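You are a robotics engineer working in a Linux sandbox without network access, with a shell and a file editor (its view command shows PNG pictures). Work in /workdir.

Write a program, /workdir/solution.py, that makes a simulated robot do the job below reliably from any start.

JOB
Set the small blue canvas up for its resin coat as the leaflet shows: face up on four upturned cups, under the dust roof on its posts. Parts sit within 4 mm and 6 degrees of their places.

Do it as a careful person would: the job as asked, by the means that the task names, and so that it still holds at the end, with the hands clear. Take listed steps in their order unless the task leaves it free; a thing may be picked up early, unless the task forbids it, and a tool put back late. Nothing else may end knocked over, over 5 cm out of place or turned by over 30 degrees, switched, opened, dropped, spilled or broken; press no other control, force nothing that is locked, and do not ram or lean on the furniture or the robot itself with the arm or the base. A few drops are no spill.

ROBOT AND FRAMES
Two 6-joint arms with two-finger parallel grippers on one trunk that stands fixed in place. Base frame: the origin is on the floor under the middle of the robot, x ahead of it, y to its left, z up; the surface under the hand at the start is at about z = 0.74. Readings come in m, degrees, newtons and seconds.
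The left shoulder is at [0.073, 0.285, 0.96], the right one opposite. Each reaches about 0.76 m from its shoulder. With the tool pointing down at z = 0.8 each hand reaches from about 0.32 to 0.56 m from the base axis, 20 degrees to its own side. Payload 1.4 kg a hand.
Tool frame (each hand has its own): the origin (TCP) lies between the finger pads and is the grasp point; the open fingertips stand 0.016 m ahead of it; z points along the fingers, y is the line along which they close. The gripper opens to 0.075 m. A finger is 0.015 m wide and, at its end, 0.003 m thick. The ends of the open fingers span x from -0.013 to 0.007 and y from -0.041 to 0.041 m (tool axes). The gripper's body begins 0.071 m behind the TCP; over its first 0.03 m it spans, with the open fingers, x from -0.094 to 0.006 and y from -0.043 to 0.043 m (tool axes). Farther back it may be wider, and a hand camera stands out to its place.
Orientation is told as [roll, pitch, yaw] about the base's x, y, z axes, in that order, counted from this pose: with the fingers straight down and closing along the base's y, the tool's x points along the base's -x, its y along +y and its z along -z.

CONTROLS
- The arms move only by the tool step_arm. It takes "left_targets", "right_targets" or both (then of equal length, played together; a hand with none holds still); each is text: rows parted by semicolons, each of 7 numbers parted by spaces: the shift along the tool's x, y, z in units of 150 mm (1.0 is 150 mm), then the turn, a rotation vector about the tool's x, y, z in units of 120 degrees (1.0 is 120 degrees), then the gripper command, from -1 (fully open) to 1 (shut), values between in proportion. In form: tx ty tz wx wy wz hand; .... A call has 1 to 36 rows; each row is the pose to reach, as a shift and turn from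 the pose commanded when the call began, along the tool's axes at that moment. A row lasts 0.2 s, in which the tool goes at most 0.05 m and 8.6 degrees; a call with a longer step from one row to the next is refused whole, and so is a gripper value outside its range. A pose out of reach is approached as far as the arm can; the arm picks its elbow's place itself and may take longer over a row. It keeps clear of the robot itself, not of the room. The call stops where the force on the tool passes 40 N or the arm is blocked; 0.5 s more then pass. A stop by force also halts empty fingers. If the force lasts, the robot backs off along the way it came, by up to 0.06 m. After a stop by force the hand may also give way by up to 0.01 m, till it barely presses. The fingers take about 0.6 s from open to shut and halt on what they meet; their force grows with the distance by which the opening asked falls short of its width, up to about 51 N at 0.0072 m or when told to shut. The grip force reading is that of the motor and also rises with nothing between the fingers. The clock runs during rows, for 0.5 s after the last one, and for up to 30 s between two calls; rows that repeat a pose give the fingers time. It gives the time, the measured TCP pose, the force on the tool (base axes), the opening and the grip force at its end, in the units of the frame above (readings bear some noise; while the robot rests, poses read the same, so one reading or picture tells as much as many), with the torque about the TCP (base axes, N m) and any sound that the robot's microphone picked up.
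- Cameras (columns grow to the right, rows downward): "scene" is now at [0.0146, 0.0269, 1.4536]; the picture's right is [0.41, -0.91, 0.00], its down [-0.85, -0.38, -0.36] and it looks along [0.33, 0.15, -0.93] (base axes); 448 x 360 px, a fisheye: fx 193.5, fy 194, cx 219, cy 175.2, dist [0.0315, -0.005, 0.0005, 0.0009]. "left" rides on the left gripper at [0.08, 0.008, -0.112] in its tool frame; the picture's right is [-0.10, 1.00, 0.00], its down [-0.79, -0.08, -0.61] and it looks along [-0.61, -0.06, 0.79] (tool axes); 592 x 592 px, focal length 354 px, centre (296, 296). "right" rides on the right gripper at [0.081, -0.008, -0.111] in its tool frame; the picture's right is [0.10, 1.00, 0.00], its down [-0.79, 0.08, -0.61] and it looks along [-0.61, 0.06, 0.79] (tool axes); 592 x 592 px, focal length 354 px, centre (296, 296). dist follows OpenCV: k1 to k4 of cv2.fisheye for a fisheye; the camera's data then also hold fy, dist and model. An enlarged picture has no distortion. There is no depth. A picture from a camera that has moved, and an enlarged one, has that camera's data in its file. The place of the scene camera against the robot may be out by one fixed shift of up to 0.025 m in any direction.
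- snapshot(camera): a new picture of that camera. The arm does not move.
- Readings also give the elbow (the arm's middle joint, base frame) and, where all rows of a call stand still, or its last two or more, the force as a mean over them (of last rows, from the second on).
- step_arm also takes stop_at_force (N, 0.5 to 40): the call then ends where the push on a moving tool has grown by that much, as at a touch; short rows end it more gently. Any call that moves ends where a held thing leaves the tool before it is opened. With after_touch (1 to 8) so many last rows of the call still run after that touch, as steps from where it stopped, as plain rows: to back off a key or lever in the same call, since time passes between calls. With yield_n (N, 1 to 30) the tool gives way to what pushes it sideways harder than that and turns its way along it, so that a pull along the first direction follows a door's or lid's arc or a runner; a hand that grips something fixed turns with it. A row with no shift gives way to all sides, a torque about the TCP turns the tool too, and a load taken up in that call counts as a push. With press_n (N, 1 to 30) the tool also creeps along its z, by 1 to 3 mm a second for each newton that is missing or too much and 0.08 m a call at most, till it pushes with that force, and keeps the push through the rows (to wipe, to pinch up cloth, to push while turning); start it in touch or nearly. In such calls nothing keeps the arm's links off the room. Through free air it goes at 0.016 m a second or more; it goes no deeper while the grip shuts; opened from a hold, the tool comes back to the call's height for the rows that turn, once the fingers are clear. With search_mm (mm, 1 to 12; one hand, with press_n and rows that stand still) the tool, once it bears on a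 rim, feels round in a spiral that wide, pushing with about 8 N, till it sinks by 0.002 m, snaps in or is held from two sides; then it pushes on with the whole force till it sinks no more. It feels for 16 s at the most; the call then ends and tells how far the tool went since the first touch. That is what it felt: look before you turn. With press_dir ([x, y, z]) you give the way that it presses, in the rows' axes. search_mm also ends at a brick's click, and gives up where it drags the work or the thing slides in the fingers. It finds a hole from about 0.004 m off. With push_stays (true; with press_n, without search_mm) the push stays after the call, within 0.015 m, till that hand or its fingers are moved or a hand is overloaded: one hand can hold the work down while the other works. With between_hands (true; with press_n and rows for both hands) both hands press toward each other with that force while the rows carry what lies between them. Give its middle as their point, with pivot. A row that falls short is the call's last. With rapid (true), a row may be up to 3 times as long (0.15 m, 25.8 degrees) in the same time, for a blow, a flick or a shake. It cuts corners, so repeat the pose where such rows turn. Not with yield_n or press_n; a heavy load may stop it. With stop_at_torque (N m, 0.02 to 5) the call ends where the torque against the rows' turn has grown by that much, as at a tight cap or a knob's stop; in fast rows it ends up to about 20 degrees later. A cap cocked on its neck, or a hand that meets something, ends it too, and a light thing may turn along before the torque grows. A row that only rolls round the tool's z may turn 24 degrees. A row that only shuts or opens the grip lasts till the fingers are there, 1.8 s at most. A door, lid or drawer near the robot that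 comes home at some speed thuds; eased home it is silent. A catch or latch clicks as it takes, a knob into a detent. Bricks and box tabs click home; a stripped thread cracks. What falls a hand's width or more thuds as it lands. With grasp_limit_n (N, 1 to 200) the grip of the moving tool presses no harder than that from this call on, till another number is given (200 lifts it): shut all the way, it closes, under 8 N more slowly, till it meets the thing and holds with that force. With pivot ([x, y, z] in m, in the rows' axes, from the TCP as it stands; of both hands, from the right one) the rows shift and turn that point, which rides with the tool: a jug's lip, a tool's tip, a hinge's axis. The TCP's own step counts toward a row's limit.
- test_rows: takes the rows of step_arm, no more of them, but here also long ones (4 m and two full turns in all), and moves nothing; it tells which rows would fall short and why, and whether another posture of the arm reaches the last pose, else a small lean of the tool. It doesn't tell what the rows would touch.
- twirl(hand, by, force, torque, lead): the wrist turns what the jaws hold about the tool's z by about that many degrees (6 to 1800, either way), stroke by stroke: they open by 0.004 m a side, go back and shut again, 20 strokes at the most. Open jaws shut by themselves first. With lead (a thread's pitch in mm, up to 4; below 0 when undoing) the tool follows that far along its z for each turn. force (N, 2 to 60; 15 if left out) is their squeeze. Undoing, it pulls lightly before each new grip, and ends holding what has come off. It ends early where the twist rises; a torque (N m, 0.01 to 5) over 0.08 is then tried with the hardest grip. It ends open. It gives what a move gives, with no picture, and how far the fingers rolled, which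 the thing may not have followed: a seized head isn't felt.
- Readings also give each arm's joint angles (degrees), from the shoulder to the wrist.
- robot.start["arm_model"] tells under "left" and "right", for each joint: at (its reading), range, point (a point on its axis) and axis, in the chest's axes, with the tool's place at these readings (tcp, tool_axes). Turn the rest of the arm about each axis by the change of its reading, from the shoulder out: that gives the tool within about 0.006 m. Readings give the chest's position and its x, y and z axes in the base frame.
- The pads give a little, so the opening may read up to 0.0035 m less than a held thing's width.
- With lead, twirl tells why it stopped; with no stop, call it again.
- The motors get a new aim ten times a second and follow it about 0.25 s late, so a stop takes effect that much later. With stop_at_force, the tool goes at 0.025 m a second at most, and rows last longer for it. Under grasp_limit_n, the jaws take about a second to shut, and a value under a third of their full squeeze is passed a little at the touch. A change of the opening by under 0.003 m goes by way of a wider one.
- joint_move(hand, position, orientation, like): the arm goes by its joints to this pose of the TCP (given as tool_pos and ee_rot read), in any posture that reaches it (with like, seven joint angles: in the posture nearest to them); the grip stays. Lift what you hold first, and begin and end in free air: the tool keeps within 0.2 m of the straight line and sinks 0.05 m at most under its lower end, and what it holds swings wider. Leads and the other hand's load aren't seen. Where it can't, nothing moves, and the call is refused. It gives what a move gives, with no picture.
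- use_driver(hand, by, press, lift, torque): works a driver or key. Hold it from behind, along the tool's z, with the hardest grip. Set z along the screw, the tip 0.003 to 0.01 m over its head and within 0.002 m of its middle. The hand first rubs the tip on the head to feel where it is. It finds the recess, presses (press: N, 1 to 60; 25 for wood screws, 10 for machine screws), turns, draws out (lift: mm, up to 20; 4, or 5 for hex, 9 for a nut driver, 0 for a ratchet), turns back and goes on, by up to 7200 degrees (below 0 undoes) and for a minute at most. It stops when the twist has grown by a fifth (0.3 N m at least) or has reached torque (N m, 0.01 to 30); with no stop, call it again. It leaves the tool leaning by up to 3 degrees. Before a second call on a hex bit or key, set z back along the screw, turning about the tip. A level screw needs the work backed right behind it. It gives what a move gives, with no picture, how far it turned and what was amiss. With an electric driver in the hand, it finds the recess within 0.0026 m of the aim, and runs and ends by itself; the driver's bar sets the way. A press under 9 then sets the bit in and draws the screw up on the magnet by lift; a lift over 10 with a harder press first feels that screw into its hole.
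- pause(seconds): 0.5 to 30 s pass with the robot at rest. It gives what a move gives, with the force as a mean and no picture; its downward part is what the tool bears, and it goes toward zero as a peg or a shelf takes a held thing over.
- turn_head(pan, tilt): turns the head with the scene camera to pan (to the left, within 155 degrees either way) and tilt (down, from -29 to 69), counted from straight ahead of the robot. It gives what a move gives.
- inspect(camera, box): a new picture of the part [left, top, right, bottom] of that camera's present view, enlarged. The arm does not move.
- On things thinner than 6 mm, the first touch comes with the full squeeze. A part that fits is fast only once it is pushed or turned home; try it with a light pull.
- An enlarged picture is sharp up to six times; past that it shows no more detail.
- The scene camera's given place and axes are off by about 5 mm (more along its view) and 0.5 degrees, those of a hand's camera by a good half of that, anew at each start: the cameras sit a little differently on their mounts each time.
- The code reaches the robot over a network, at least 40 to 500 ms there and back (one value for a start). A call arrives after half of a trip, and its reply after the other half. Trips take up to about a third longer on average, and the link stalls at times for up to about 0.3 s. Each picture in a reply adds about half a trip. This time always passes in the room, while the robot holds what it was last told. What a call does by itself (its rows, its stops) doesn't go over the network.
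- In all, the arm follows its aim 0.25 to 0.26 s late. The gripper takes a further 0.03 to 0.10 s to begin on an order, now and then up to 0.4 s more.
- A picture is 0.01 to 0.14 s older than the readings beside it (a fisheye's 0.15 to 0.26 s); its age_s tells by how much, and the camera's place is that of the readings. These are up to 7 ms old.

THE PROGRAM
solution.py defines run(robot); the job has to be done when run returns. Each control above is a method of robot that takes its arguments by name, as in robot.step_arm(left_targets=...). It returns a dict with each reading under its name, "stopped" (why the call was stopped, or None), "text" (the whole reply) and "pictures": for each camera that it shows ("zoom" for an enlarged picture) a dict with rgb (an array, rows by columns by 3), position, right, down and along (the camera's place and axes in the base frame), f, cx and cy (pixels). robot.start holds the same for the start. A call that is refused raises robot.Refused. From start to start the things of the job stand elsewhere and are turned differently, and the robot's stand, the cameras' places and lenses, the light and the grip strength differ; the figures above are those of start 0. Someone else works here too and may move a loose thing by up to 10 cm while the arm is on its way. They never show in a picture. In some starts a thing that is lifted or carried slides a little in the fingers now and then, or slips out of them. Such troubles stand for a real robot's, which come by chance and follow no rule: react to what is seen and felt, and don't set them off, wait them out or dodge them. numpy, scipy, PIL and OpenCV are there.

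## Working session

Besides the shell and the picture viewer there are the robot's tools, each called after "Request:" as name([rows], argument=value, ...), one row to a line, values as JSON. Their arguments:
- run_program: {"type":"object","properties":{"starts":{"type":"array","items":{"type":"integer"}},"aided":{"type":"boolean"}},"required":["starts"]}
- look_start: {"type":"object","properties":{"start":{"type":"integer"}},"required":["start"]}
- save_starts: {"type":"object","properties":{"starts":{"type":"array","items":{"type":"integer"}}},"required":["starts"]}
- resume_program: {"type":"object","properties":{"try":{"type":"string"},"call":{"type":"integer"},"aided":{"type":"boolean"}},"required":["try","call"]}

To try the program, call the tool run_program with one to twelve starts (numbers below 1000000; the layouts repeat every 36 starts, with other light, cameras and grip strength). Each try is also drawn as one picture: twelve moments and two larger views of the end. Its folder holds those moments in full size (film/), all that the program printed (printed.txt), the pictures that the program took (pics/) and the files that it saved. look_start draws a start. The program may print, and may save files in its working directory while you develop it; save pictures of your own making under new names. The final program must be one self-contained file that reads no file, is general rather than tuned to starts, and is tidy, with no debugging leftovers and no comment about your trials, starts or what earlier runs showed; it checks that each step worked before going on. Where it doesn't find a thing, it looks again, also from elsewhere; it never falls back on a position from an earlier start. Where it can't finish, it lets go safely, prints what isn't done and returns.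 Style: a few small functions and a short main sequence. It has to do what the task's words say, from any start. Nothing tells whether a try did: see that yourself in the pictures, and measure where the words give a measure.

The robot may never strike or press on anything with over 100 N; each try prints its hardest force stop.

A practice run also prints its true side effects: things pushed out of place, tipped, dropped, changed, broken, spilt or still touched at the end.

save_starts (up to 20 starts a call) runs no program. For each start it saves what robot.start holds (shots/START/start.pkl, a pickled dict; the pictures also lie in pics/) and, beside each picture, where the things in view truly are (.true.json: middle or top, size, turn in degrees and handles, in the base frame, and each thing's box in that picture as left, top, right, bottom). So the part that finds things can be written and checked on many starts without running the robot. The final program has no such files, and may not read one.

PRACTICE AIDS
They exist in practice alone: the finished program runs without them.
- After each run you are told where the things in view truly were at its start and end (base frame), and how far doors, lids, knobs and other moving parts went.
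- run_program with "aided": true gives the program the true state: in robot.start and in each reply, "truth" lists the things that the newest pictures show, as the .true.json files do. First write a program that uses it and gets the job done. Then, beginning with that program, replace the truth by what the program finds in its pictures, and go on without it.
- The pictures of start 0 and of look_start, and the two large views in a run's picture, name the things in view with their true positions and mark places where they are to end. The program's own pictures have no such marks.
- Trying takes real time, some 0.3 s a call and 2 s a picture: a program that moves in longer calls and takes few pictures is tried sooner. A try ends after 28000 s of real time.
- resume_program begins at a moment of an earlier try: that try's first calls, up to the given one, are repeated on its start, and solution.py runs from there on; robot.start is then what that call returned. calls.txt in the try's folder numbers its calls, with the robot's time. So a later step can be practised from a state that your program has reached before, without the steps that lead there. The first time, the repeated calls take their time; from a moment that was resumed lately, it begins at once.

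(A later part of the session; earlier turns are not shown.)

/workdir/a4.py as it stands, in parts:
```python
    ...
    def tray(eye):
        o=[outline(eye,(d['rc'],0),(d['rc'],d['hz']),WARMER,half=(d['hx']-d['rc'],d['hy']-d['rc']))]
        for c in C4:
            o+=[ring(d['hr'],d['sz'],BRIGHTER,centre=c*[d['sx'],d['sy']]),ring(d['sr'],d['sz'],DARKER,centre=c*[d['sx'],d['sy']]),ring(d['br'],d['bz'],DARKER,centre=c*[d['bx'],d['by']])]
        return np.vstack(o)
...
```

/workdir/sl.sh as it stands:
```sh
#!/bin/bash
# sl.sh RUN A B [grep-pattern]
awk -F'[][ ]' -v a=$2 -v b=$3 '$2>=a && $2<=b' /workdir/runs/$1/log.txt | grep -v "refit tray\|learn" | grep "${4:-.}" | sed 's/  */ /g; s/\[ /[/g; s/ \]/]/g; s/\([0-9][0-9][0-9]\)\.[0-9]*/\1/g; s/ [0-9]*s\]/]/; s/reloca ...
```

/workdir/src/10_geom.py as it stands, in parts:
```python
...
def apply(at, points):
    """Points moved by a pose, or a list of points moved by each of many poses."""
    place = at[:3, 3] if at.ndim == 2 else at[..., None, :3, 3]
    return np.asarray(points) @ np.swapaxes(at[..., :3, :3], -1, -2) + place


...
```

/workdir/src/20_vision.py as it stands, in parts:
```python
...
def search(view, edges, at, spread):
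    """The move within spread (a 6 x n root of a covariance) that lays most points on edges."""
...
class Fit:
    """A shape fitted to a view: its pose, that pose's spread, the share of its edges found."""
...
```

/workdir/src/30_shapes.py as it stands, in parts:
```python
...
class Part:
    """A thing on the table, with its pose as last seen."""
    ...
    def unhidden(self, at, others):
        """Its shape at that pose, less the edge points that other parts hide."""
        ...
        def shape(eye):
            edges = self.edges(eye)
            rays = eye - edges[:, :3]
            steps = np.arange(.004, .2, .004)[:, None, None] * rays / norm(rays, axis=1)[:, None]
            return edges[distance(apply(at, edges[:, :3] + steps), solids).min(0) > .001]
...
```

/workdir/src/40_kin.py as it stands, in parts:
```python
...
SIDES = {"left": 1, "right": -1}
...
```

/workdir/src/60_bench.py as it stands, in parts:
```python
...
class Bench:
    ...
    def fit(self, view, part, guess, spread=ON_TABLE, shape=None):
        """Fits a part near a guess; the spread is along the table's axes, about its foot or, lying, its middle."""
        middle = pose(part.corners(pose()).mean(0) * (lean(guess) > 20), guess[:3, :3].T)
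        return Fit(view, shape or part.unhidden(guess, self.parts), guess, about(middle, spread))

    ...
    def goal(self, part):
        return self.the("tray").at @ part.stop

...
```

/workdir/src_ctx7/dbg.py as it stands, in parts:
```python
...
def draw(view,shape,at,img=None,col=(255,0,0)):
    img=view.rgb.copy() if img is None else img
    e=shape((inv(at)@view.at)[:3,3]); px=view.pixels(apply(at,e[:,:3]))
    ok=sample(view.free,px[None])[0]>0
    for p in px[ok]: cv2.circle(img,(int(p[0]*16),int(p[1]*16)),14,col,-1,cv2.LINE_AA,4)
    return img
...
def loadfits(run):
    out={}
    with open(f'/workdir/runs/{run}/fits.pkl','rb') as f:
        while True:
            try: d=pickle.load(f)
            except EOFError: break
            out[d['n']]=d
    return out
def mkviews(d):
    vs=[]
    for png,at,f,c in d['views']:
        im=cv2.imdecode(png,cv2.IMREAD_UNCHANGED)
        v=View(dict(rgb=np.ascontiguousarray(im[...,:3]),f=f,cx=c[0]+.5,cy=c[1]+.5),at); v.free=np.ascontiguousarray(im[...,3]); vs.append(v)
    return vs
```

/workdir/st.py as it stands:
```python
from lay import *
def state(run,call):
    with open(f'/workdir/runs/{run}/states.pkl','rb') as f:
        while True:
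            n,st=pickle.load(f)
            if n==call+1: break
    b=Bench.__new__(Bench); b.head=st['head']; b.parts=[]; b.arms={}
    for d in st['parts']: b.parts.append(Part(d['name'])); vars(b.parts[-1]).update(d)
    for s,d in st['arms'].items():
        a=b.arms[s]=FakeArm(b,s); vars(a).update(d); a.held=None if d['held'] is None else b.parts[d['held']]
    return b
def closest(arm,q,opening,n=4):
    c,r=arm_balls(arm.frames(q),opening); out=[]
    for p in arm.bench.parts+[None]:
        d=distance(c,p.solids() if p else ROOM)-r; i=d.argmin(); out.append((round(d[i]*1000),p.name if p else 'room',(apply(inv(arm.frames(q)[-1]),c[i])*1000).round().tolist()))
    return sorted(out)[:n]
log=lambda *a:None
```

Request:
run_program(starts=[80,77,47,51,53,54,55,56], aided=true)

```text
start 80: the program ran to its end; ended at 758 s after 415 calls; force stops 0; side effects: none; picture: runs/040_start80/film.png
truly, at the start (base frame, m): drip tray middle [0.473, -0.119, 0.753], turned 88.0 degrees; riser cup middle [0.715, -0.324, 0.762], turned 6.0 degrees; riser cup middle [0.359, -0.294, 0.762], turned 95.0 degrees; riser cup middle [0.331, -0.403, 0.762], turned -4.0 degrees; riser cup middle [0.405, -0.406, 0.762], turned 99.0 degrees; small blue canvas middle [0.544, -0.353, 0.784], turned -86.0 degrees; roof post middle [0.512, -0.482, 0.804], turned -94.0 degrees; roof post middle [0.556, -0.485, 0.804], turned -94.0 degrees; roof post middle [0.599, -0.489, 0.804], turned -94.0 degrees; roof post middle [0.643, -0.492, 0.804], turned -94.0 degrees; dust roof middle [0.449, 0.187, 0.766], turned -170.0 degrees; canvas block middle [0.544, -0.353, 0.757], turned -86.0 degrees; post holder middle [0.577, -0.487, 0.753], turned -94.0 degrees
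truly, at the end (base frame, m): drip tray middle [0.473, -0.12, 0.753], turned 87.0 degrees; riser cup middle [0.426, -0.067, 0.766], turned 123.0 degrees; riser cup middle [0.422, -0.168, 0.766], turned 35.0 degrees; small blue canvas middle [0.473, -0.12, 0.798], turned -3.0 degrees; roof post middle [0.563, -0.019, 0.804], turned -65.0 degrees; roof post middle [0.553, -0.229, 0.804], turned -50.0 degrees; roof post middle [0.393, -0.011, 0.804], turned -21.0 degrees; roof post middle [0.384, -0.221, 0.804], turned -45.0 degrees; dust roof middle [0.474, -0.121, 0.87], turned 87.0 degrees; brown carton back bottom flap middle [0.372, 0.715, 0.751], turned to 0.0 degrees (shut 90.0, open 0.0)
truly, parts that move: brown carton back bottom flap turns from 90 (shut) to 0 (open) degrees: 0 at the start, 0 to 0 on the way, 0 at the end; brown carton right bottom flap turns from 90 (shut) to 0 (open) degrees: -0 at the start, -0 to -0 on the way, -0 at the end; brown carton right wall turns from 90 (shut) to 0 (open) degrees: 2 at the start, 2 to 2 on the way, 2 at the end
Trouble: a post does not enter its socket
Trouble: a post does not enter its socket
The canvas lies on its cups under the roof.

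start 77: the program ran to its end; ended at 952 s after 495 calls; force stops 0; side effects: none; picture: runs/040_start77/film.png
truly, at the start (base frame, m): drip tray middle [0.485, -0.047, 0.753], turned -96.0 degrees; riser cup middle [0.329, -0.258, 0.762], turned -167.0 degrees; riser cup middle [0.314, -0.384, 0.762], turned 129.0 degrees; riser cup middle [0.417, -0.367, 0.762], turned -6.0 degrees; riser cup middle [0.411, -0.274, 0.762], turned 176.0 degrees; small blue canvas middle [0.559, -0.309, 0.784], turned -92.0 degrees; roof post middle [0.483, -0.444, 0.804], turned -87.0 degrees; roof post middle [0.527, -0.442, 0.804], turned -87.0 degrees; roof post middle [0.571, -0.439, 0.804], turned -87.0 degrees; roof post middle [0.615, -0.437, 0.804], turned -87.0 degrees; dust roof middle [0.445, 0.219, 0.766], turned -178.0 degrees; yellow t-shirt middle [0.493, -0.681, 0.766], its own corners (two of the hem, then the upper outer ends) [[0.511, -0.689, 0.741], [0.477, -0.63, 0.741], [0.455, -0.594, 0.745], [0.559, -0.754, 0.741]], the middle of its top edge [0.493, -0.566, 0.741], 24% lying open; post holder middle [0.549, -0.441, 0.753], turned -87.0 degrees
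truly, at the end (base frame, m): drip tray middle [0.483, -0.047, 0.753], turned -96.0 degrees; riser cup middle [0.44, 0.009, 0.766], turned -144.0 degrees; riser cup middle [0.43, -0.091, 0.766], turned 176.0 degrees; small blue canvas middle [0.483, -0.049, 0.798], turned -96.0 degrees; roof post middle [0.579, 0.048, 0.804], turned -16.0 degrees; roof post middle [0.556, -0.161, 0.804], turned -36.0 degrees; roof post middle [0.411, 0.067, 0.804], turned -27.0 degrees; roof post middle [0.387, -0.142, 0.804], turned -48.0 degrees; dust roof middle [0.486, -0.048, 0.87], turned 84.0 degrees; brown carton back bottom flap middle [0.372, 0.765, 0.751], turned to 0.0 degrees (shut 90.0, open 0.0)
truly, parts that move: brown carton back bottom flap turns from 90 (shut) to 0 (open) degrees: 0 at the start, 0 to 0 on the way, 0 at the end; brown carton right bottom flap turns from 90 (shut) to 0 (open) degrees: -0 at the start, -0 to -0 on the way, -0 at the end
Trouble: the canvas is not where it was
Trouble: the canvas is not where it was
Trouble: the canvas is not where it was
Trouble: the canvas is not where it was
The canvas lies on its cups under the roof.

start 47: the program ran to its end; ended at 1198 s after 573 calls; force stops 0; side effects: none; picture: runs/040_start47/film.png
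truly, at the start (base frame, m): drip tray middle [0.468, -0.035, 0.753], turned 78.0 degrees; riser cup middle [0.337, -0.247, 0.762], turned 161.0 degrees; riser cup middle [0.428, -0.246, 0.762], turned -94.0 degrees; riser cup middle [0.388, -0.363, 0.762], turned 26.0 degrees; small blue canvas middle [0.556, -0.245, 0.784], turned -90.0 degrees; roof post middle [0.481, -0.376, 0.804], turned -85.0 degrees; roof post middle [0.525, -0.372, 0.804], turned -85.0 degrees; roof post middle [0.569, -0.368, 0.804], turned -85.0 degrees; roof post middle [0.613, -0.365, 0.804], turned -85.0 degrees; dust roof middle [0.445, 0.263, 0.766], turned -103.0 degrees; yellow t-shirt middle [0.493, -0.631, 0.766], its own corners (two of the hem, then the upper outer ends) [[0.511, -0.639, 0.741], [0.477, -0.581, 0.741], [0.455, -0.544, 0.745], [0.559, -0.704, 0.741]], the middle of its top edge [0.492, -0.516, 0.741], 24% lying open; post holder middle [0.547, -0.37, 0.753], turned -85.0 degrees
truly, at the end (base frame, m): drip tray middle [0.467, -0.035, 0.753], turned 78.0 degrees; riser cup middle [0.409, -0.074, 0.766], turned 180.0 degrees; riser cup middle [0.429, 0.024, 0.766], turned -81.0 degrees; riser cup middle [0.527, 0.005, 0.766], turned -144.0 degrees; small blue canvas middle [0.468, -0.034, 0.798], turned -101.0 degrees; roof post middle [0.571, 0.051, 0.804], turned -50.0 degrees; roof post middle [0.405, 0.086, 0.804], turned -22.0 degrees; roof post middle [0.566, -0.114, 0.76], turned -41.0 degrees; dust roof middle [0.445, 0.263, 0.766], turned -103.0 degrees; brown carton back bottom flap middle [0.372, 0.815, 0.751], turned to 0.0 degrees (shut 90.0, open 0.0); yellow t-shirt middle [0.496, -0.631, 0.764], its own corners (two of the hem, then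 the upper outer ends) [[0.511, -0.639, 0.741], [0.477, -0.581, 0.741], [0.455, -0.544, 0.746], [0.559, -0.704, 0.741]], the middle of its top edge [0.494, -0.519, 0.742], 24% lying open
truly, parts that move: brown carton right bottom flap turns from 90 (shut) to 0 (open) degrees: -0 at the start, -0 to -0 on the way, -0 at the end; brown carton back bottom flap turns from 90 (shut) to 0 (open) degrees: 0 at the start, 0 to 0 on the way, 0 at the end
Trouble: the cup is not where it was
Trouble: the post has slid in the fingers
Trouble: the post is not where it was
Trouble: the post is not where it was
Trouble: the post is not where it was
Trouble: the post is not where it was
Trouble: the post is not where it was
Trouble: the post is not where it was
Trouble: the post is not where it was
Trouble: the post is not where it was
Not in place: post, post, roof

start 51: the program ran to its end; ended at 787 s after 426 calls; force stops 0; side effects: none; picture: runs/040_start51/film.png
truly, at the start (base frame, m): drip tray middle [0.452, 0.055, 0.753], turned -89.0 degrees; riser cup middle [0.286, -0.122, 0.762], turned -143.0 degrees; riser cup middle [0.348, -0.231, 0.762], turned -94.0 degrees; riser cup middle [0.306, -0.33, 0.762], turned 172.0 degrees; riser cup middle [0.385, -0.12, 0.762], turned -179.0 degrees; small blue canvas middle [0.524, -0.217, 0.784], turned -88.0 degrees; roof post middle [0.415, -0.344, 0.804], turned -90.0 degrees; roof post middle [0.459, -0.345, 0.804], turned -90.0 degrees; roof post middle [0.503, -0.345, 0.804], turned -90.0 degrees; roof post middle [0.547, -0.345, 0.804], turned -90.0 degrees; dust roof middle [0.441, 0.33, 0.766], turned -89.0 degrees; yellow t-shirt middle [0.443, -0.581, 0.766], its own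 corners (two of the hem, then the upper outer ends) [[0.461, -0.589, 0.741], [0.427, -0.531, 0.741], [0.405, -0.494, 0.745], [0.509, -0.654, 0.741]], the middle of its top edge [0.442, -0.466, 0.741], 24% lying open; post holder middle [0.481, -0.345, 0.753], turned -90.0 degrees
truly, at the end (base frame, m): drip tray middle [0.453, 0.055, 0.753], turned -89.0 degrees; riser cup middle [0.402, 0.104, 0.766], turned -58.0 degrees; riser cup middle [0.404, 0.003, 0.766], turned -117.0 degrees; small blue canvas middle [0.453, 0.055, 0.798], turned -179.0 degrees; roof post middle [0.536, 0.161, 0.804], turned -17.0 degrees; roof post middle [0.367, 0.159, 0.804], turned -28.0 degrees; roof post middle [0.539, -0.049, 0.804], turned -52.0 degrees; roof post middle [0.369, -0.051, 0.804], turned -46.0 degrees; dust roof middle [0.451, 0.054, 0.87], turned -89.0 degrees; yellow t-shirt middle [0.443, -0.581, 0.766], its own corners (two of the hem, then the upper outer ends) [[0.461, -0.589, 0.741], [0.427, -0.531, 0.741], [0.405, -0.494, 0.745], [0.509, -0.654, 0.741]], the middle of its top edge [0.442, -0.466, 0.741], 24% lying open; red tape gun middle [0.445, 0.589, 0.769], turned 10.0 degrees
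truly, parts that move: brown carton right bottom flap turns from 90 (shut) to 0 (open) degrees: -0 at the start, -0 to -0 on the way, -0 at the end
The canvas lies on its cups under the roof.

start 53: the program ran to its end; ended at 739 s after 418 calls; force stops 0; side effects: none; picture: runs/040_start53/film.png
truly, at the start (base frame, m): drip tray middle [0.369, 0.059, 0.753], turned -95.0 degrees; riser cup middle [0.272, -0.369, 0.762], turned -176.0 degrees; riser cup middle [0.237, -0.222, 0.762], turned -19.0 degrees; riser cup middle [0.256, -0.3, 0.762], turned -90.0 degrees; riser cup middle [0.35, -0.144, 0.762], turned -95.0 degrees; small blue canvas middle [0.476, -0.202, 0.784], turned -89.0 degrees; roof post middle [0.395, -0.329, 0.804], turned -92.0 degrees; roof post middle [0.439, -0.33, 0.804], turned -92.0 degrees; roof post middle [0.483, -0.331, 0.804], turned -92.0 degrees; roof post middle [0.527, -0.332, 0.804], turned -92.0 degrees; dust roof middle [0.381, 0.334, 0.766], turned -89.0 degrees; yellow t-shirt middle [0.393, -0.581, 0.766], its own corners (two of the hem, then the upper outer ends) [[0.411, -0.589, 0.741], [0.377, -0.531, 0.741], [0.355, -0.494, 0.745], [0.459, -0.654, 0.741]], the middle of its top edge [0.392, -0.466, 0.741], 24% lying open; coating leaflet middle [0.611, 0.196, 0.873], turned -87.0 degrees; post holder middle [0.461, -0.33, 0.753], turned -92.0 degrees; canvas block middle [0.476, -0.202, 0.757], turned -89.0 degrees
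truly, at the end (base frame, m): drip tray middle [0.369, 0.058, 0.753], turned -94.0 degrees; riser cup middle [0.322, 0.111, 0.766], turned -54.0 degrees; riser cup middle [0.315, 0.012, 0.766], turned 109.0 degrees; small blue canvas middle [0.369, 0.059, 0.798], turned -95.0 degrees; roof post middle [0.462, 0.156, 0.804], turned 1.0 degrees; roof post middle [0.293, 0.169, 0.804], turned -22.0 degrees; roof post middle [0.446, -0.053, 0.804], turned -58.0 degrees; roof post middle [0.276, -0.04, 0.804], turned -34.0 degrees; dust roof middle [0.37, 0.056, 0.87], turned -94.0 degrees; yellow t-shirt middle [0.393, -0.581, 0.766], its own corners (two of the hem, then the upper outer ends) [[0.411, -0.589, 0.741], [0.377, -0.531, 0.741], [0.355, -0.494, 0.745], [0.459, -0.654, 0.741]], the middle of its top edge [0.392, -0.466, 0.741], 24% lying open; red tape gun middle [0.395, 0.589, 0.769], turned 10.0 degrees; brown carton back bottom flap middle [0.273, 0.865, 0.751], turned to 0.0 degrees (shut 90.0, open 0.0); post holder middle [0.456, -0.329, 0.753], turned -92.0 degrees
truly, parts that move: brown carton back bottom flap turns from 90 (shut) to 0 (open) degrees: 0 at the start, 0 to 0 on the way, 0 at the end; brown carton right wall turns from 90 (shut) to 0 (open) degrees: 2 at the start, 2 to 2 on the way, 2 at the end; brown carton right bottom flap turns from 90 (shut) to 0 (open) degrees: -0 at the start, -0 to -0 on the way, -0 at the end
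The canvas lies on its cups under the roof.

start 54: the program ran to its end; ended at 812 s after 453 calls; force stops 0; side effects: none; picture: runs/040_start54/film.png
truly, at the start (base frame, m): drip tray middle [0.401, 0.061, 0.753], turned 91.0 degrees; riser cup middle [0.309, -0.134, 0.762], turned -76.0 degrees; riser cup middle [0.349, -0.334, 0.762], turned -72.0 degrees; riser cup middle [0.24, -0.33, 0.762], turned 106.0 degrees; riser cup middle [0.354, -0.246, 0.762], turned -179.0 degrees; small blue canvas middle [0.499, -0.204, 0.784], turned -89.0 degrees; roof post middle [0.444, -0.331, 0.804], turned -92.0 degrees; roof post middle [0.488, -0.332, 0.804], turned -92.0 degrees; roof post middle [0.532, -0.334, 0.804], turned -92.0 degrees; roof post middle [0.576, -0.336, 0.804], turned -92.0 degrees; dust roof middle [0.415, 0.326, 0.766], turned -91.0 degrees; yellow t-shirt middle [0.443, -0.581, 0.766], its own corners (two of the hem, then the upper outer ends) [[0.461, -0.589, 0.741], [0.427, -0.531, 0.741], [0.405, -0.494, 0.745], [0.509, -0.654, 0.741]], the middle of its top edge [0.442, -0.466, 0.741], 24% lying open; canvas block middle [0.499, -0.204, 0.757], turned -89.0 degrees; post holder middle [0.51, -0.333, 0.753], turned -92.0 degrees
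truly, at the end (base frame, m): drip tray middle [0.4, 0.06, 0.753], turned 91.0 degrees; riser cup middle [0.35, 0.009, 0.766], turned 84.0 degrees; riser cup middle [0.35, 0.109, 0.766], turned -131.0 degrees; small blue canvas middle [0.4, 0.061, 0.798], turned -178.0 degrees; roof post middle [0.483, 0.167, 0.804], turned -16.0 degrees; roof post middle [0.313, 0.164, 0.804], turned -29.0 degrees; roof post middle [0.486, -0.043, 0.804], turned -59.0 degrees; roof post middle [0.317, -0.046, 0.804], turned -47.0 degrees; dust roof middle [0.4, 0.059, 0.87], turned -89.0 degrees; yellow t-shirt middle [0.443, -0.581, 0.766], its own corners (two of the hem, then the upper outer ends) [[0.461, -0.589, 0.741], [0.427, -0.531, 0.741], [0.405, -0.494, 0.745], [0.509, -0.654, 0.741]], the middle of its top edge [0.442, -0.466, 0.741], 24% lying open; red tape gun middle [0.445, 0.589, 0.769], turned 10.0 degrees
truly, parts that move: brown carton right bottom flap turns from 90 (shut) to 0 (open) degrees: -0 at the start, -0 to -0 on the way, -0 at the end
The canvas lies on its cups under the roof.

start 55: the program ran to its end; ended at 976 s after 462 calls; force stops 0; side effects: none; picture: runs/040_start55/film.png
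truly, at the start (base frame, m): drip tray middle [0.486, -0.105, 0.753], turned -90.0 degrees; riser cup middle [0.34, -0.296, 0.762], turned -102.0 degrees; riser cup middle [0.45, -0.291, 0.762], turned -110.0 degrees; riser cup middle [0.367, -0.537, 0.762], turned -12.0 degrees; riser cup middle [0.332, -0.142, 0.762], turned 100.0 degrees; small blue canvas middle [0.584, -0.366, 0.784], turned -90.0 degrees; roof post middle [0.482, -0.486, 0.804], turned -94.0 degrees; roof post middle [0.526, -0.489, 0.804], turned -94.0 degrees; roof post middle [0.57, -0.492, 0.804], turned -94.0 degrees; roof post middle [0.613, -0.496, 0.804], turned -94.0 degrees; dust roof middle [0.508, 0.168, 0.766], turned -80.0 degrees; yellow t-shirt middle [0.493, -0.731, 0.766], its own corners (two of the hem, then the upper outer ends) [[0.511, -0.739, 0.741], [0.477, -0.681, 0.741], [0.455, -0.644, 0.745], [0.559, -0.804, 0.741]], the middle of its top edge [0.492, -0.616, 0.741], 24% lying open; post holder middle [0.548, -0.491, 0.753], turned -94.0 degrees
truly, at the end (base frame, m): drip tray middle [0.487, -0.106, 0.753], turned -90.0 degrees; riser cup middle [0.437, -0.156, 0.766], turned -80.0 degrees; riser cup middle [0.437, -0.055, 0.766], turned 98.0 degrees; small blue canvas middle [0.487, -0.107, 0.798], turned 0.0 degrees; roof post middle [0.573, -0.002, 0.804], turned -60.0 degrees; roof post middle [0.572, -0.212, 0.804], turned -61.0 degrees; roof post middle [0.403, 0.0, 0.804], turned -19.0 degrees; roof post middle [0.402, -0.211, 0.804], turned -55.0 degrees; dust roof middle [0.489, -0.104, 0.87], turned -90.0 degrees; brown carton back bottom flap middle [0.372, 0.715, 0.751], turned to 0.0 degrees (shut 90.0, open 0.0); brown carton back wall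 middle [0.461, 0.715, 0.751], turned to 178.0 degrees (shut 90.0, open 0.0)
truly, parts that move: brown carton back bottom flap turns from 90 (shut) to 0 (open) degrees: 0 at the start, 0 to 0 on the way, 0 at the end; brown carton back wall turns from 90 (shut) to 0 (open) degrees: 178 at the start, 178 to 178 on the way, 178 at the end; brown carton right bottom flap turns from 90 (shut) to 0 (open) degrees: -0 at the start, -0 to -0 on the way, -0 at the end; brown carton right wall turns from 90 (shut) to 0 (open) degrees: 2 at the start, 2 to 2 on the way, 2 at the end
Trouble: the cup is not where it was
Trouble: a post does not enter its socket
Trouble: a post does not enter its socket
The canvas lies on its cups under the roof.

start 56: the program ran to its end; ended at 751 s after 417 calls; force stops 0; side effects: none; picture: runs/040_start56/film.png
truly, at the start (base frame, m): drip tray middle [0.454, -0.035, 0.753], turned -98.0 degrees; riser cup middle [0.347, -0.239, 0.762], turned -98.0 degrees; riser cup middle [0.322, -0.334, 0.762], turned 171.0 degrees; riser cup middle [0.34, -0.432, 0.762], turned 103.0 degrees; riser cup middle [0.28, -0.141, 0.762], turned 131.0 degrees; small blue canvas middle [0.52, -0.31, 0.784], turned -100.0 degrees; roof post middle [0.41, -0.433, 0.804], turned -90.0 degrees; roof post middle [0.454, -0.433, 0.804], turned -90.0 degrees; roof post middle [0.498, -0.433, 0.804], turned -90.0 degrees; roof post middle [0.542, -0.433, 0.804], turned -90.0 degrees; dust roof middle [0.412, 0.247, 0.766], turned 170.0 degrees; post holder middle [0.476, -0.433, 0.753], turned -90.0 degrees; canvas block middle [0.52, -0.31, 0.757], turned -100.0 degrees; yellow t-shirt middle [0.443, -0.681, 0.766], its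 own corners (two of the hem, then the upper outer ends) [[0.461, -0.689, 0.741], [0.427, -0.631, 0.741], [0.405, -0.594, 0.745], [0.509, -0.754, 0.741]], the middle of its top edge [0.442, -0.566, 0.741], 24% lying open; coating leaflet middle [0.69, 0.005, 0.873], turned -90.0 degrees
truly, at the end (base frame, m): drip tray middle [0.453, -0.035, 0.753], turned -98.0 degrees; riser cup middle [0.397, -0.077, 0.766], turned -143.0 degrees; riser cup middle [0.511, 0.008, 0.766], turned 119.0 degrees; riser cup middle [0.412, 0.022, 0.766], turned 111.0 degrees; small blue canvas middle [0.453, -0.036, 0.798], turned -98.0 degrees; roof post middle [0.553, 0.056, 0.804], turned -27.0 degrees; roof post middle [0.384, 0.081, 0.804], turned -32.0 degrees; roof post middle [0.522, -0.152, 0.804], turned -56.0 degrees; roof post middle [0.353, -0.127, 0.804], turned -44.0 degrees; dust roof middle [0.455, -0.036, 0.87], turned 82.0 degrees; brown carton back bottom flap middle [0.322, 0.765, 0.751], turned to 0.0 degrees (shut 90.0, open 0.0); yellow t-shirt middle [0.443, -0.681, 0.766], its own corners (two of the hem, then the upper outer ends) [[0.461, -0.689, 0.741], [0.427, -0.631, 0.741], [0.405, -0.594, 0.745], [0.509, -0.754, 0.741]], the middle of its top edge [0.442, -0.566, 0.741], 24% lying open; red tape gun middle [0.445, 0.489, 0.769], turned 10.0 degrees; post holder middle [0.473, -0.43, 0.753], turned -90.0 degrees; brown carton back wall middle [0.411, 0.765, 0.751], turned to 178.0 degrees (shut 90.0, open 0.0)
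truly, parts that move: brown carton back bottom flap turns from 90 (shut) to 0 (open) degrees: 0 at the start, 0 to 0 on the way, 0 at the end; brown carton back wall turns from 90 (shut) to 0 (open) degrees: 178 at the start, 178 to 178 on the way, 178 at the end; brown carton right bottom flap turns from 90 (shut) to 0 (open) degrees: -0 at the start, -0 to -0 on the way, -0 at the end; brown carton right wall turns from 90 (shut) to 0 (open) degrees: 2 at the start, 2 to 2 on the way, 2 at the end
The canvas lies on its cups under the roof.
```

```bash
cd /workdir; c=$(grep "post has slid" runs/040_start47/log.txt | head -1 | tr -d '[' | cut -d' ' -f1); ./sl.sh 040_start47 $((c-16)) $((c+24)) "headpost\|SLID\|miss\|foot\|TROUB\|take\|SOUND" | grep -v " tray " | sed 's/yaw [0-9.-]* //' | cut -c1-140; echo; c=$(grep "canvas is not" runs/040_start77/log.txt | head -1 | tr -d '[' | cut -d' ' -f1); ./sl.sh 040_start77 $((c-3)) $((c+62)) "edge/refit\|== \|TROUB\|edge/trav" | cut -c1-140 | head -12
```

```text
[358] take/grip r n8 [556 -352 823] lag [-0.8 -0.9 -1.3] q [-8 46 77 33 3 5] w 10.5 g 53.9 F [-0.7, -0.6, 1.1]
[362] SLID sh 0.80 n 77 [540 -132 776] lean 10.7 [-1.5 -17.3 -17.7 -10.6 0.9 0.1]
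[364] fit254 feel/headpost post sh 0.55 n 45 [532 -139 778] lean 6.5 d [-6.4 -6.9 0.7] T [527, -155, 854] -62.0 0 E [1.5 -2.2 -16.3]
[364] TROUBLE the post has slid in the fingers
[371] fit261 feel/headpost post sh 0.42 n 39 [517 -142 795] lean 5.0 d [-7.6 -5.7 -0.4] T [527, -155, 875] -50.0 11 E [-2.8 -2. -20.1]
[375] fit268 feel/headpost post sh 0.78 n 61 [520 -147 783] lean 5.5 d [-0.7 -5.5 4.8] T [527, -157, 850] -50.0 11 E [-0.5 -2.8 -7.2]
[375] miss [-4.2 -4. 5.3] [-1.8 -0.1 0.1]
[379] fit275 feel/headpost post sh 0.87 n 66 [522 -143 780] lean 5.4 d [-0.7 -5. 4.3] T [529, -154, 847] -50.0 10 E [-0.6 -2.4 -6.4]
[379] miss [-2.5 -0.8 3.5] [-2. 0.1 0.1]
[383] fit282 feel/headpost post sh 0.80 n 61 [527 -143 777] lean 3.8 d [-1.1 -6.7 5.3] T [531, -155, 846] -50.0 8 E [0.8 -2.7 -8.3]
[383] miss [3.1 0.6 -0.5] [0.6 0.3 0.1]
[387] fit289 feel/headpost post sh 0.72 n 55 [522 -143 777] lean 3.1 d [-0.7 -4.7 3.9] T [528, -155, 844] -49.0 9 E [-1.7 -2.9 -6.7]
[387] miss [-2.7 -1. 0.5] [0.5 0.1 0.7]

[154] == canvas [577 -311 775] yaw 87.5 lean 0.0 -> [505 -49.1 789] yaw 83.9 lean 0.0
[155] pick_by_edge/travel r n28 [487 -301 837] lag [-2.3 -1.7 -0.1] q [18 34 149 -70 -32 78] w 74.5 g 0.0 F [-1.6, -0.7, 3.0]
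[156] fit90 pick_by_edge/refit canvas sh 0.79 n 67 [576 -324 775] yaw 87.5 lean 0.0 d [-0.7 -12. 0.] T [559, -309, 784] -92.0 0 E [-2.7 -12.
[156] TROUBLE the canvas is not where it was
[168] == canvas [577 -311 775] yaw 87.5 lean 0.0 -> [505 -49.1 789] yaw 83.9 lean 0.0
[169] pick_by_edge/travel r n28 [487 -301 837] lag [-3.1 -1.5 -0.5] q [18 34 150 -70 -32 77] w 74.5 g 0.0 F [-1.7, -1.5, 2.9]
[170] fit95 pick_by_edge/refit canvas sh 0.79 n 68 [576 -324 775] yaw 87.6 lean 0.0 d [-0.7 -12.3 0.] T [559, -309, 784] -92.0 0 E [-2.7 -13
[170] TROUBLE the canvas is not where it was
[182] == canvas [577 -311 775] yaw 87.5 lean 0.0 -> [505 -49.1 789] yaw 83.9 lean 0.0
[183] pick_by_edge/travel r n28 [488 -299 837] lag [-1.8 0.4 -0.1] q [18 34 149 -69 -32 77] w 74.5 g 0.0 F [-2.4, -1.1, 5.1]
[184] fit100 pick_by_edge/refit canvas sh 0.73 n 63 [576 -323 775] yaw 87.6 lean 0.0 d [-0.6 -11.8 0.] T [559, -309, 784] -92.0 0 E [-2.7 -1
[184] TROUBLE the canvas is not where it was
```

```bash
cd /workdir && cat > h8.py <<'EOF'
"""collect held-post feels: views, taken, residual truth"""
from st import *
import re
out=[]
for run in sorted(glob.glob('runs/040*')):
    r=run.split('/')[-1]; F=loadfits(r); L=open(run+'/log.txt').read().splitlines(); cur=[]; reg=[]; fh=None
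    for l in L:
        if not l.startswith('['): continue
        c=int(l[1:].split()[0]); m=re.search(r'fit(\d+) (\S+) (\w+)',l)
        if ' == ' in l: cur=[]
        if m:
            n=int(m[1])
            if m[2]=='feel/register': reg.append(n)
            if m[2]=='find_held/find_held' and m[3]=='post': fh=(n,c,reg[-1])
            if m[2]=='feel/headpost':
                b=state(r,fh[1]-1); arm=[a for a in b.arms.values() if a.held][0]
                cur.append(dict(run=r,call=fh[1],reg=F[fh[2]],hand=F[fh[0]],zoom=F[n-3],final=F[n-2],head=F[n],taken=arm.taken,mount=arm.mount,side=arm.side,goal=b.goal(arm.held),res=None)); out.append(cur[-1])
        m=re.search(r'foot \[([^\]]*)\]',l)
        if m and cur:
            f=np.array(m[1].split(),float)
            if 'first' not in cur[-1]: cur[-1]['first']=f
            if cur[-1]['res'] is None and -10<f[2]<-4.5: cur[-1]['res']=f
pickle.dump(out,open('heldposts.pkl','wb')); print(len(out),sum(d['res'] is not None for d in out))
print(np.histogram([d['head']['share'] for d in out],bins=[0,.1,.3,.5,.6,.7,.8,.9,1.01])[0])
sel=[d for d in out if 'first' in d][::4][:10]; ims=[]
for d in sel:
    v=mkviews(d['head'])[0]; img=draw(v,post_edges,d['head']['at'],col=(0,255,0)); s=360/max(img.shape[:2]); img=cv2.resize(img,None,fx=s,fy=s,interpolation=cv2.INTER_AREA)
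    ims.append(np.pad(img,((0,360-img.shape[0]),(0,360-img.shape[1]),(0,0))))
cv2.imwrite('pics/m.png',np.vstack([np.hstack(ims[:5]),np.hstack(ims[5:10])])[...,::-1])
EOF
python3 h8.py
```

```text
131 32
[ 6  0  3  7 13 23 18 61]
```

View /workdir/pics/m.png

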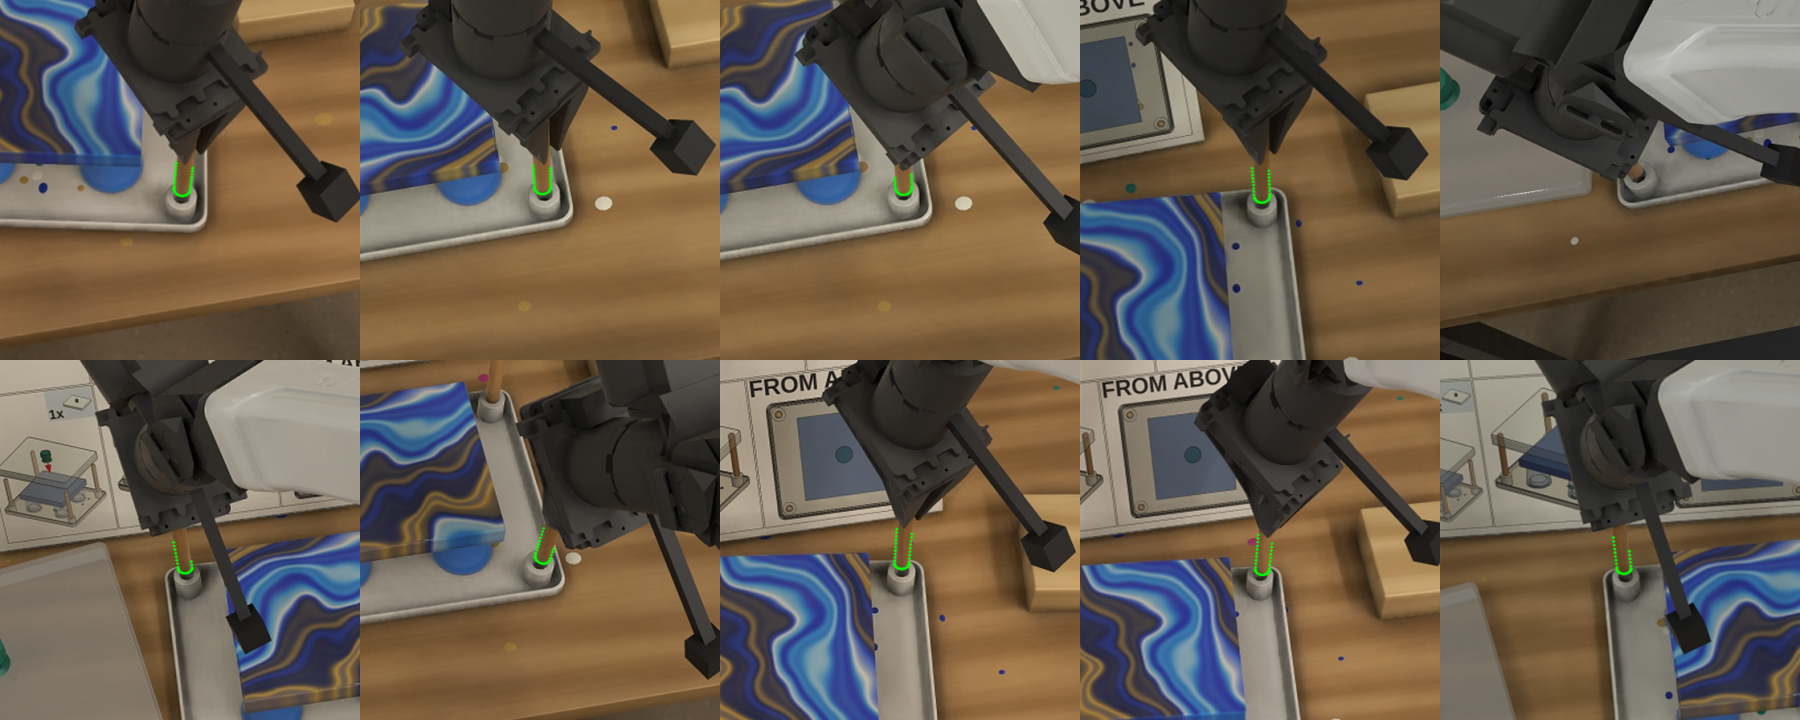

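```bash
cd /workdir && cat > h9.py <<'EOF'
from st import *
D=pickle.load(open('heldposts.pkl','rb')); rows=[]; Es=[]
for d in D:
    if d['run']=='040_start47' and d['call']>360: continue
    ps=[Part(n,at) for n,at,_ in d['hand']['parts']]; post=[p for p,x in zip(ps,d['hand']['parts']) if x[2]][0]; tray=ps[0]
    hand=mkviews(d['hand'])[0]; head=mkviews(d['head'])[0]; zoom=mkviews(d['zoom'])[0]; hand2=mkviews(d['final'])[0]
    shape=post.unhidden(d['hand']['at'],ps)
    f1=Fit(hand,shape,d['hand']['guess'],d['hand']['spread']); fA=Fit(hand2,shape,d['final']['guess'],d['final']['spread'])
    dbt=lambda s:np.diag([s,s,s,.2,.2,.2])
    V={'A':fA,'hand':f1,'B.3':Fit(head,shape,f1.at,np.c_[f1.spread,dbt(.0003)]),'B1':Fit(head,shape,f1.at,np.c_[f1.spread,dbt(.001)]),
       'B2x':Fit(head,shape,f1.at,np.c_[2*f1.spread,dbt(.0005)]),'C.5':Fit(head,shape,fA.at,np.c_[fA.spread,dbt(.0005)])}
    rad=d['goal'][:2,3]-[.06,.3*SIDES[d['side']]]; rad/=norm(rad); R=np.array([rad,[-rad[1]*SIDES[d['side']],rad[0]*SIDES[d['side']]]])
    if d['res'] is not None and not V['B1'].hidden:
        true=d['final']['at'][:2,3]*1000-d['res'][:2]; rows.append([R@(f.at[:2,3]*1000-true) for f in V.values()])
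    if 'first' in d and d['first'][2]>-3.6: print(d['run'][9:],d['call'],'first',d['first'],*[(k,np.r_[R@(f.at-d['goal'])[:2,3],f.at[2,3]-.766]*1000) for k,f in V.items() if k in('A','B2x')],'%.2f'%V['B2x'].share)
    T=[x for x in d['head']['truth'] if x['name']=='roof post']; Tt=[x for x in d['head']['truth'] if x['name']=='drip tray']
    if T and Tt and not V['B1'].hidden:
        E=[min((1000*(apply(f.at,[0,0,.06])-apply(tray.at,[0,0,.013])-t['centre']+Tt[0]['centre']) for t in T),key=norm) for f in V.values()]
        if norm(E[0])<30: Es.append([np.r_[R@e[:2],e[2]] for e in E])
rows=np.array(rows); Es=np.array(Es); print(len(rows),len(Es))
for i,k in enumerate(V): print(k,'foot',rows[:,i].mean(0),rows[:,i].std(0),'centre',Es[:,i].mean(0),Es[:,i].std(0))
EOF
python3 h9.py | sed 's/array//g; s/  */ /g'
```

```text
53 288 first [ 0.5 0.1 -3.2] ('A', ([-0.53, -0.81, 7.14])) ('B2x', ([-0.32, -1.22, 7.02])) 0.97
55 225 first [3.6 1.2 0.8] ('A', ([-0.25, 0.29, 6.83])) ('B2x', ([0.84, 0.91, 6.18])) 0.74
55 242 first [ 5.8 -0.3 0.8] ('A', ([-0.2 , -0.45, 6.62])) ('B2x', ([0.81, 0.15, 6.26])) 0.77
80 222 first [ 5.5 -1.4 0.7] ('A', ([-0.68, -0.82, 6.28])) ('B2x', ([-0.18, -0.49, 6.2 ])) 0.76
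80 235 first [ 6.2 -1.5 0.5] ('A', ([ 0.23, -0.56, 8.44])) ('B2x', ([ 0.69, -0.09, 8.37])) 0.77
28 115
A foot [0.09 0. ] [0.49 0.25] centre [ 0.58 0.2 -0.07] [1.09 0.76 1.19]
hand foot [ 0.31 -0.08] [1.57 0.35] centre [ 0.37 0.25 -0.3 ] [0.98 0.72 2.57]
B.3 foot [ 0.18 -0.08] [1.38 0.36] centre [ 0.23 0.22 -0.25] [0.99 0.71 2.24]
B1 foot [0.13 0.04] [1.1 0.66] centre [-0. 0.31 -0.3 ] [1.02 1.14 2.34]
B2x foot [ 0.1 -0.06] [1.04 0.42] centre [-0.04 0.23 -0.14] [1.25 0.74 1.79]
C.5 foot [-0.03 0.03] [0.46 0.37] centre [ 0.32 0.26 -0.07] [0.92 0.8 1.14]
```

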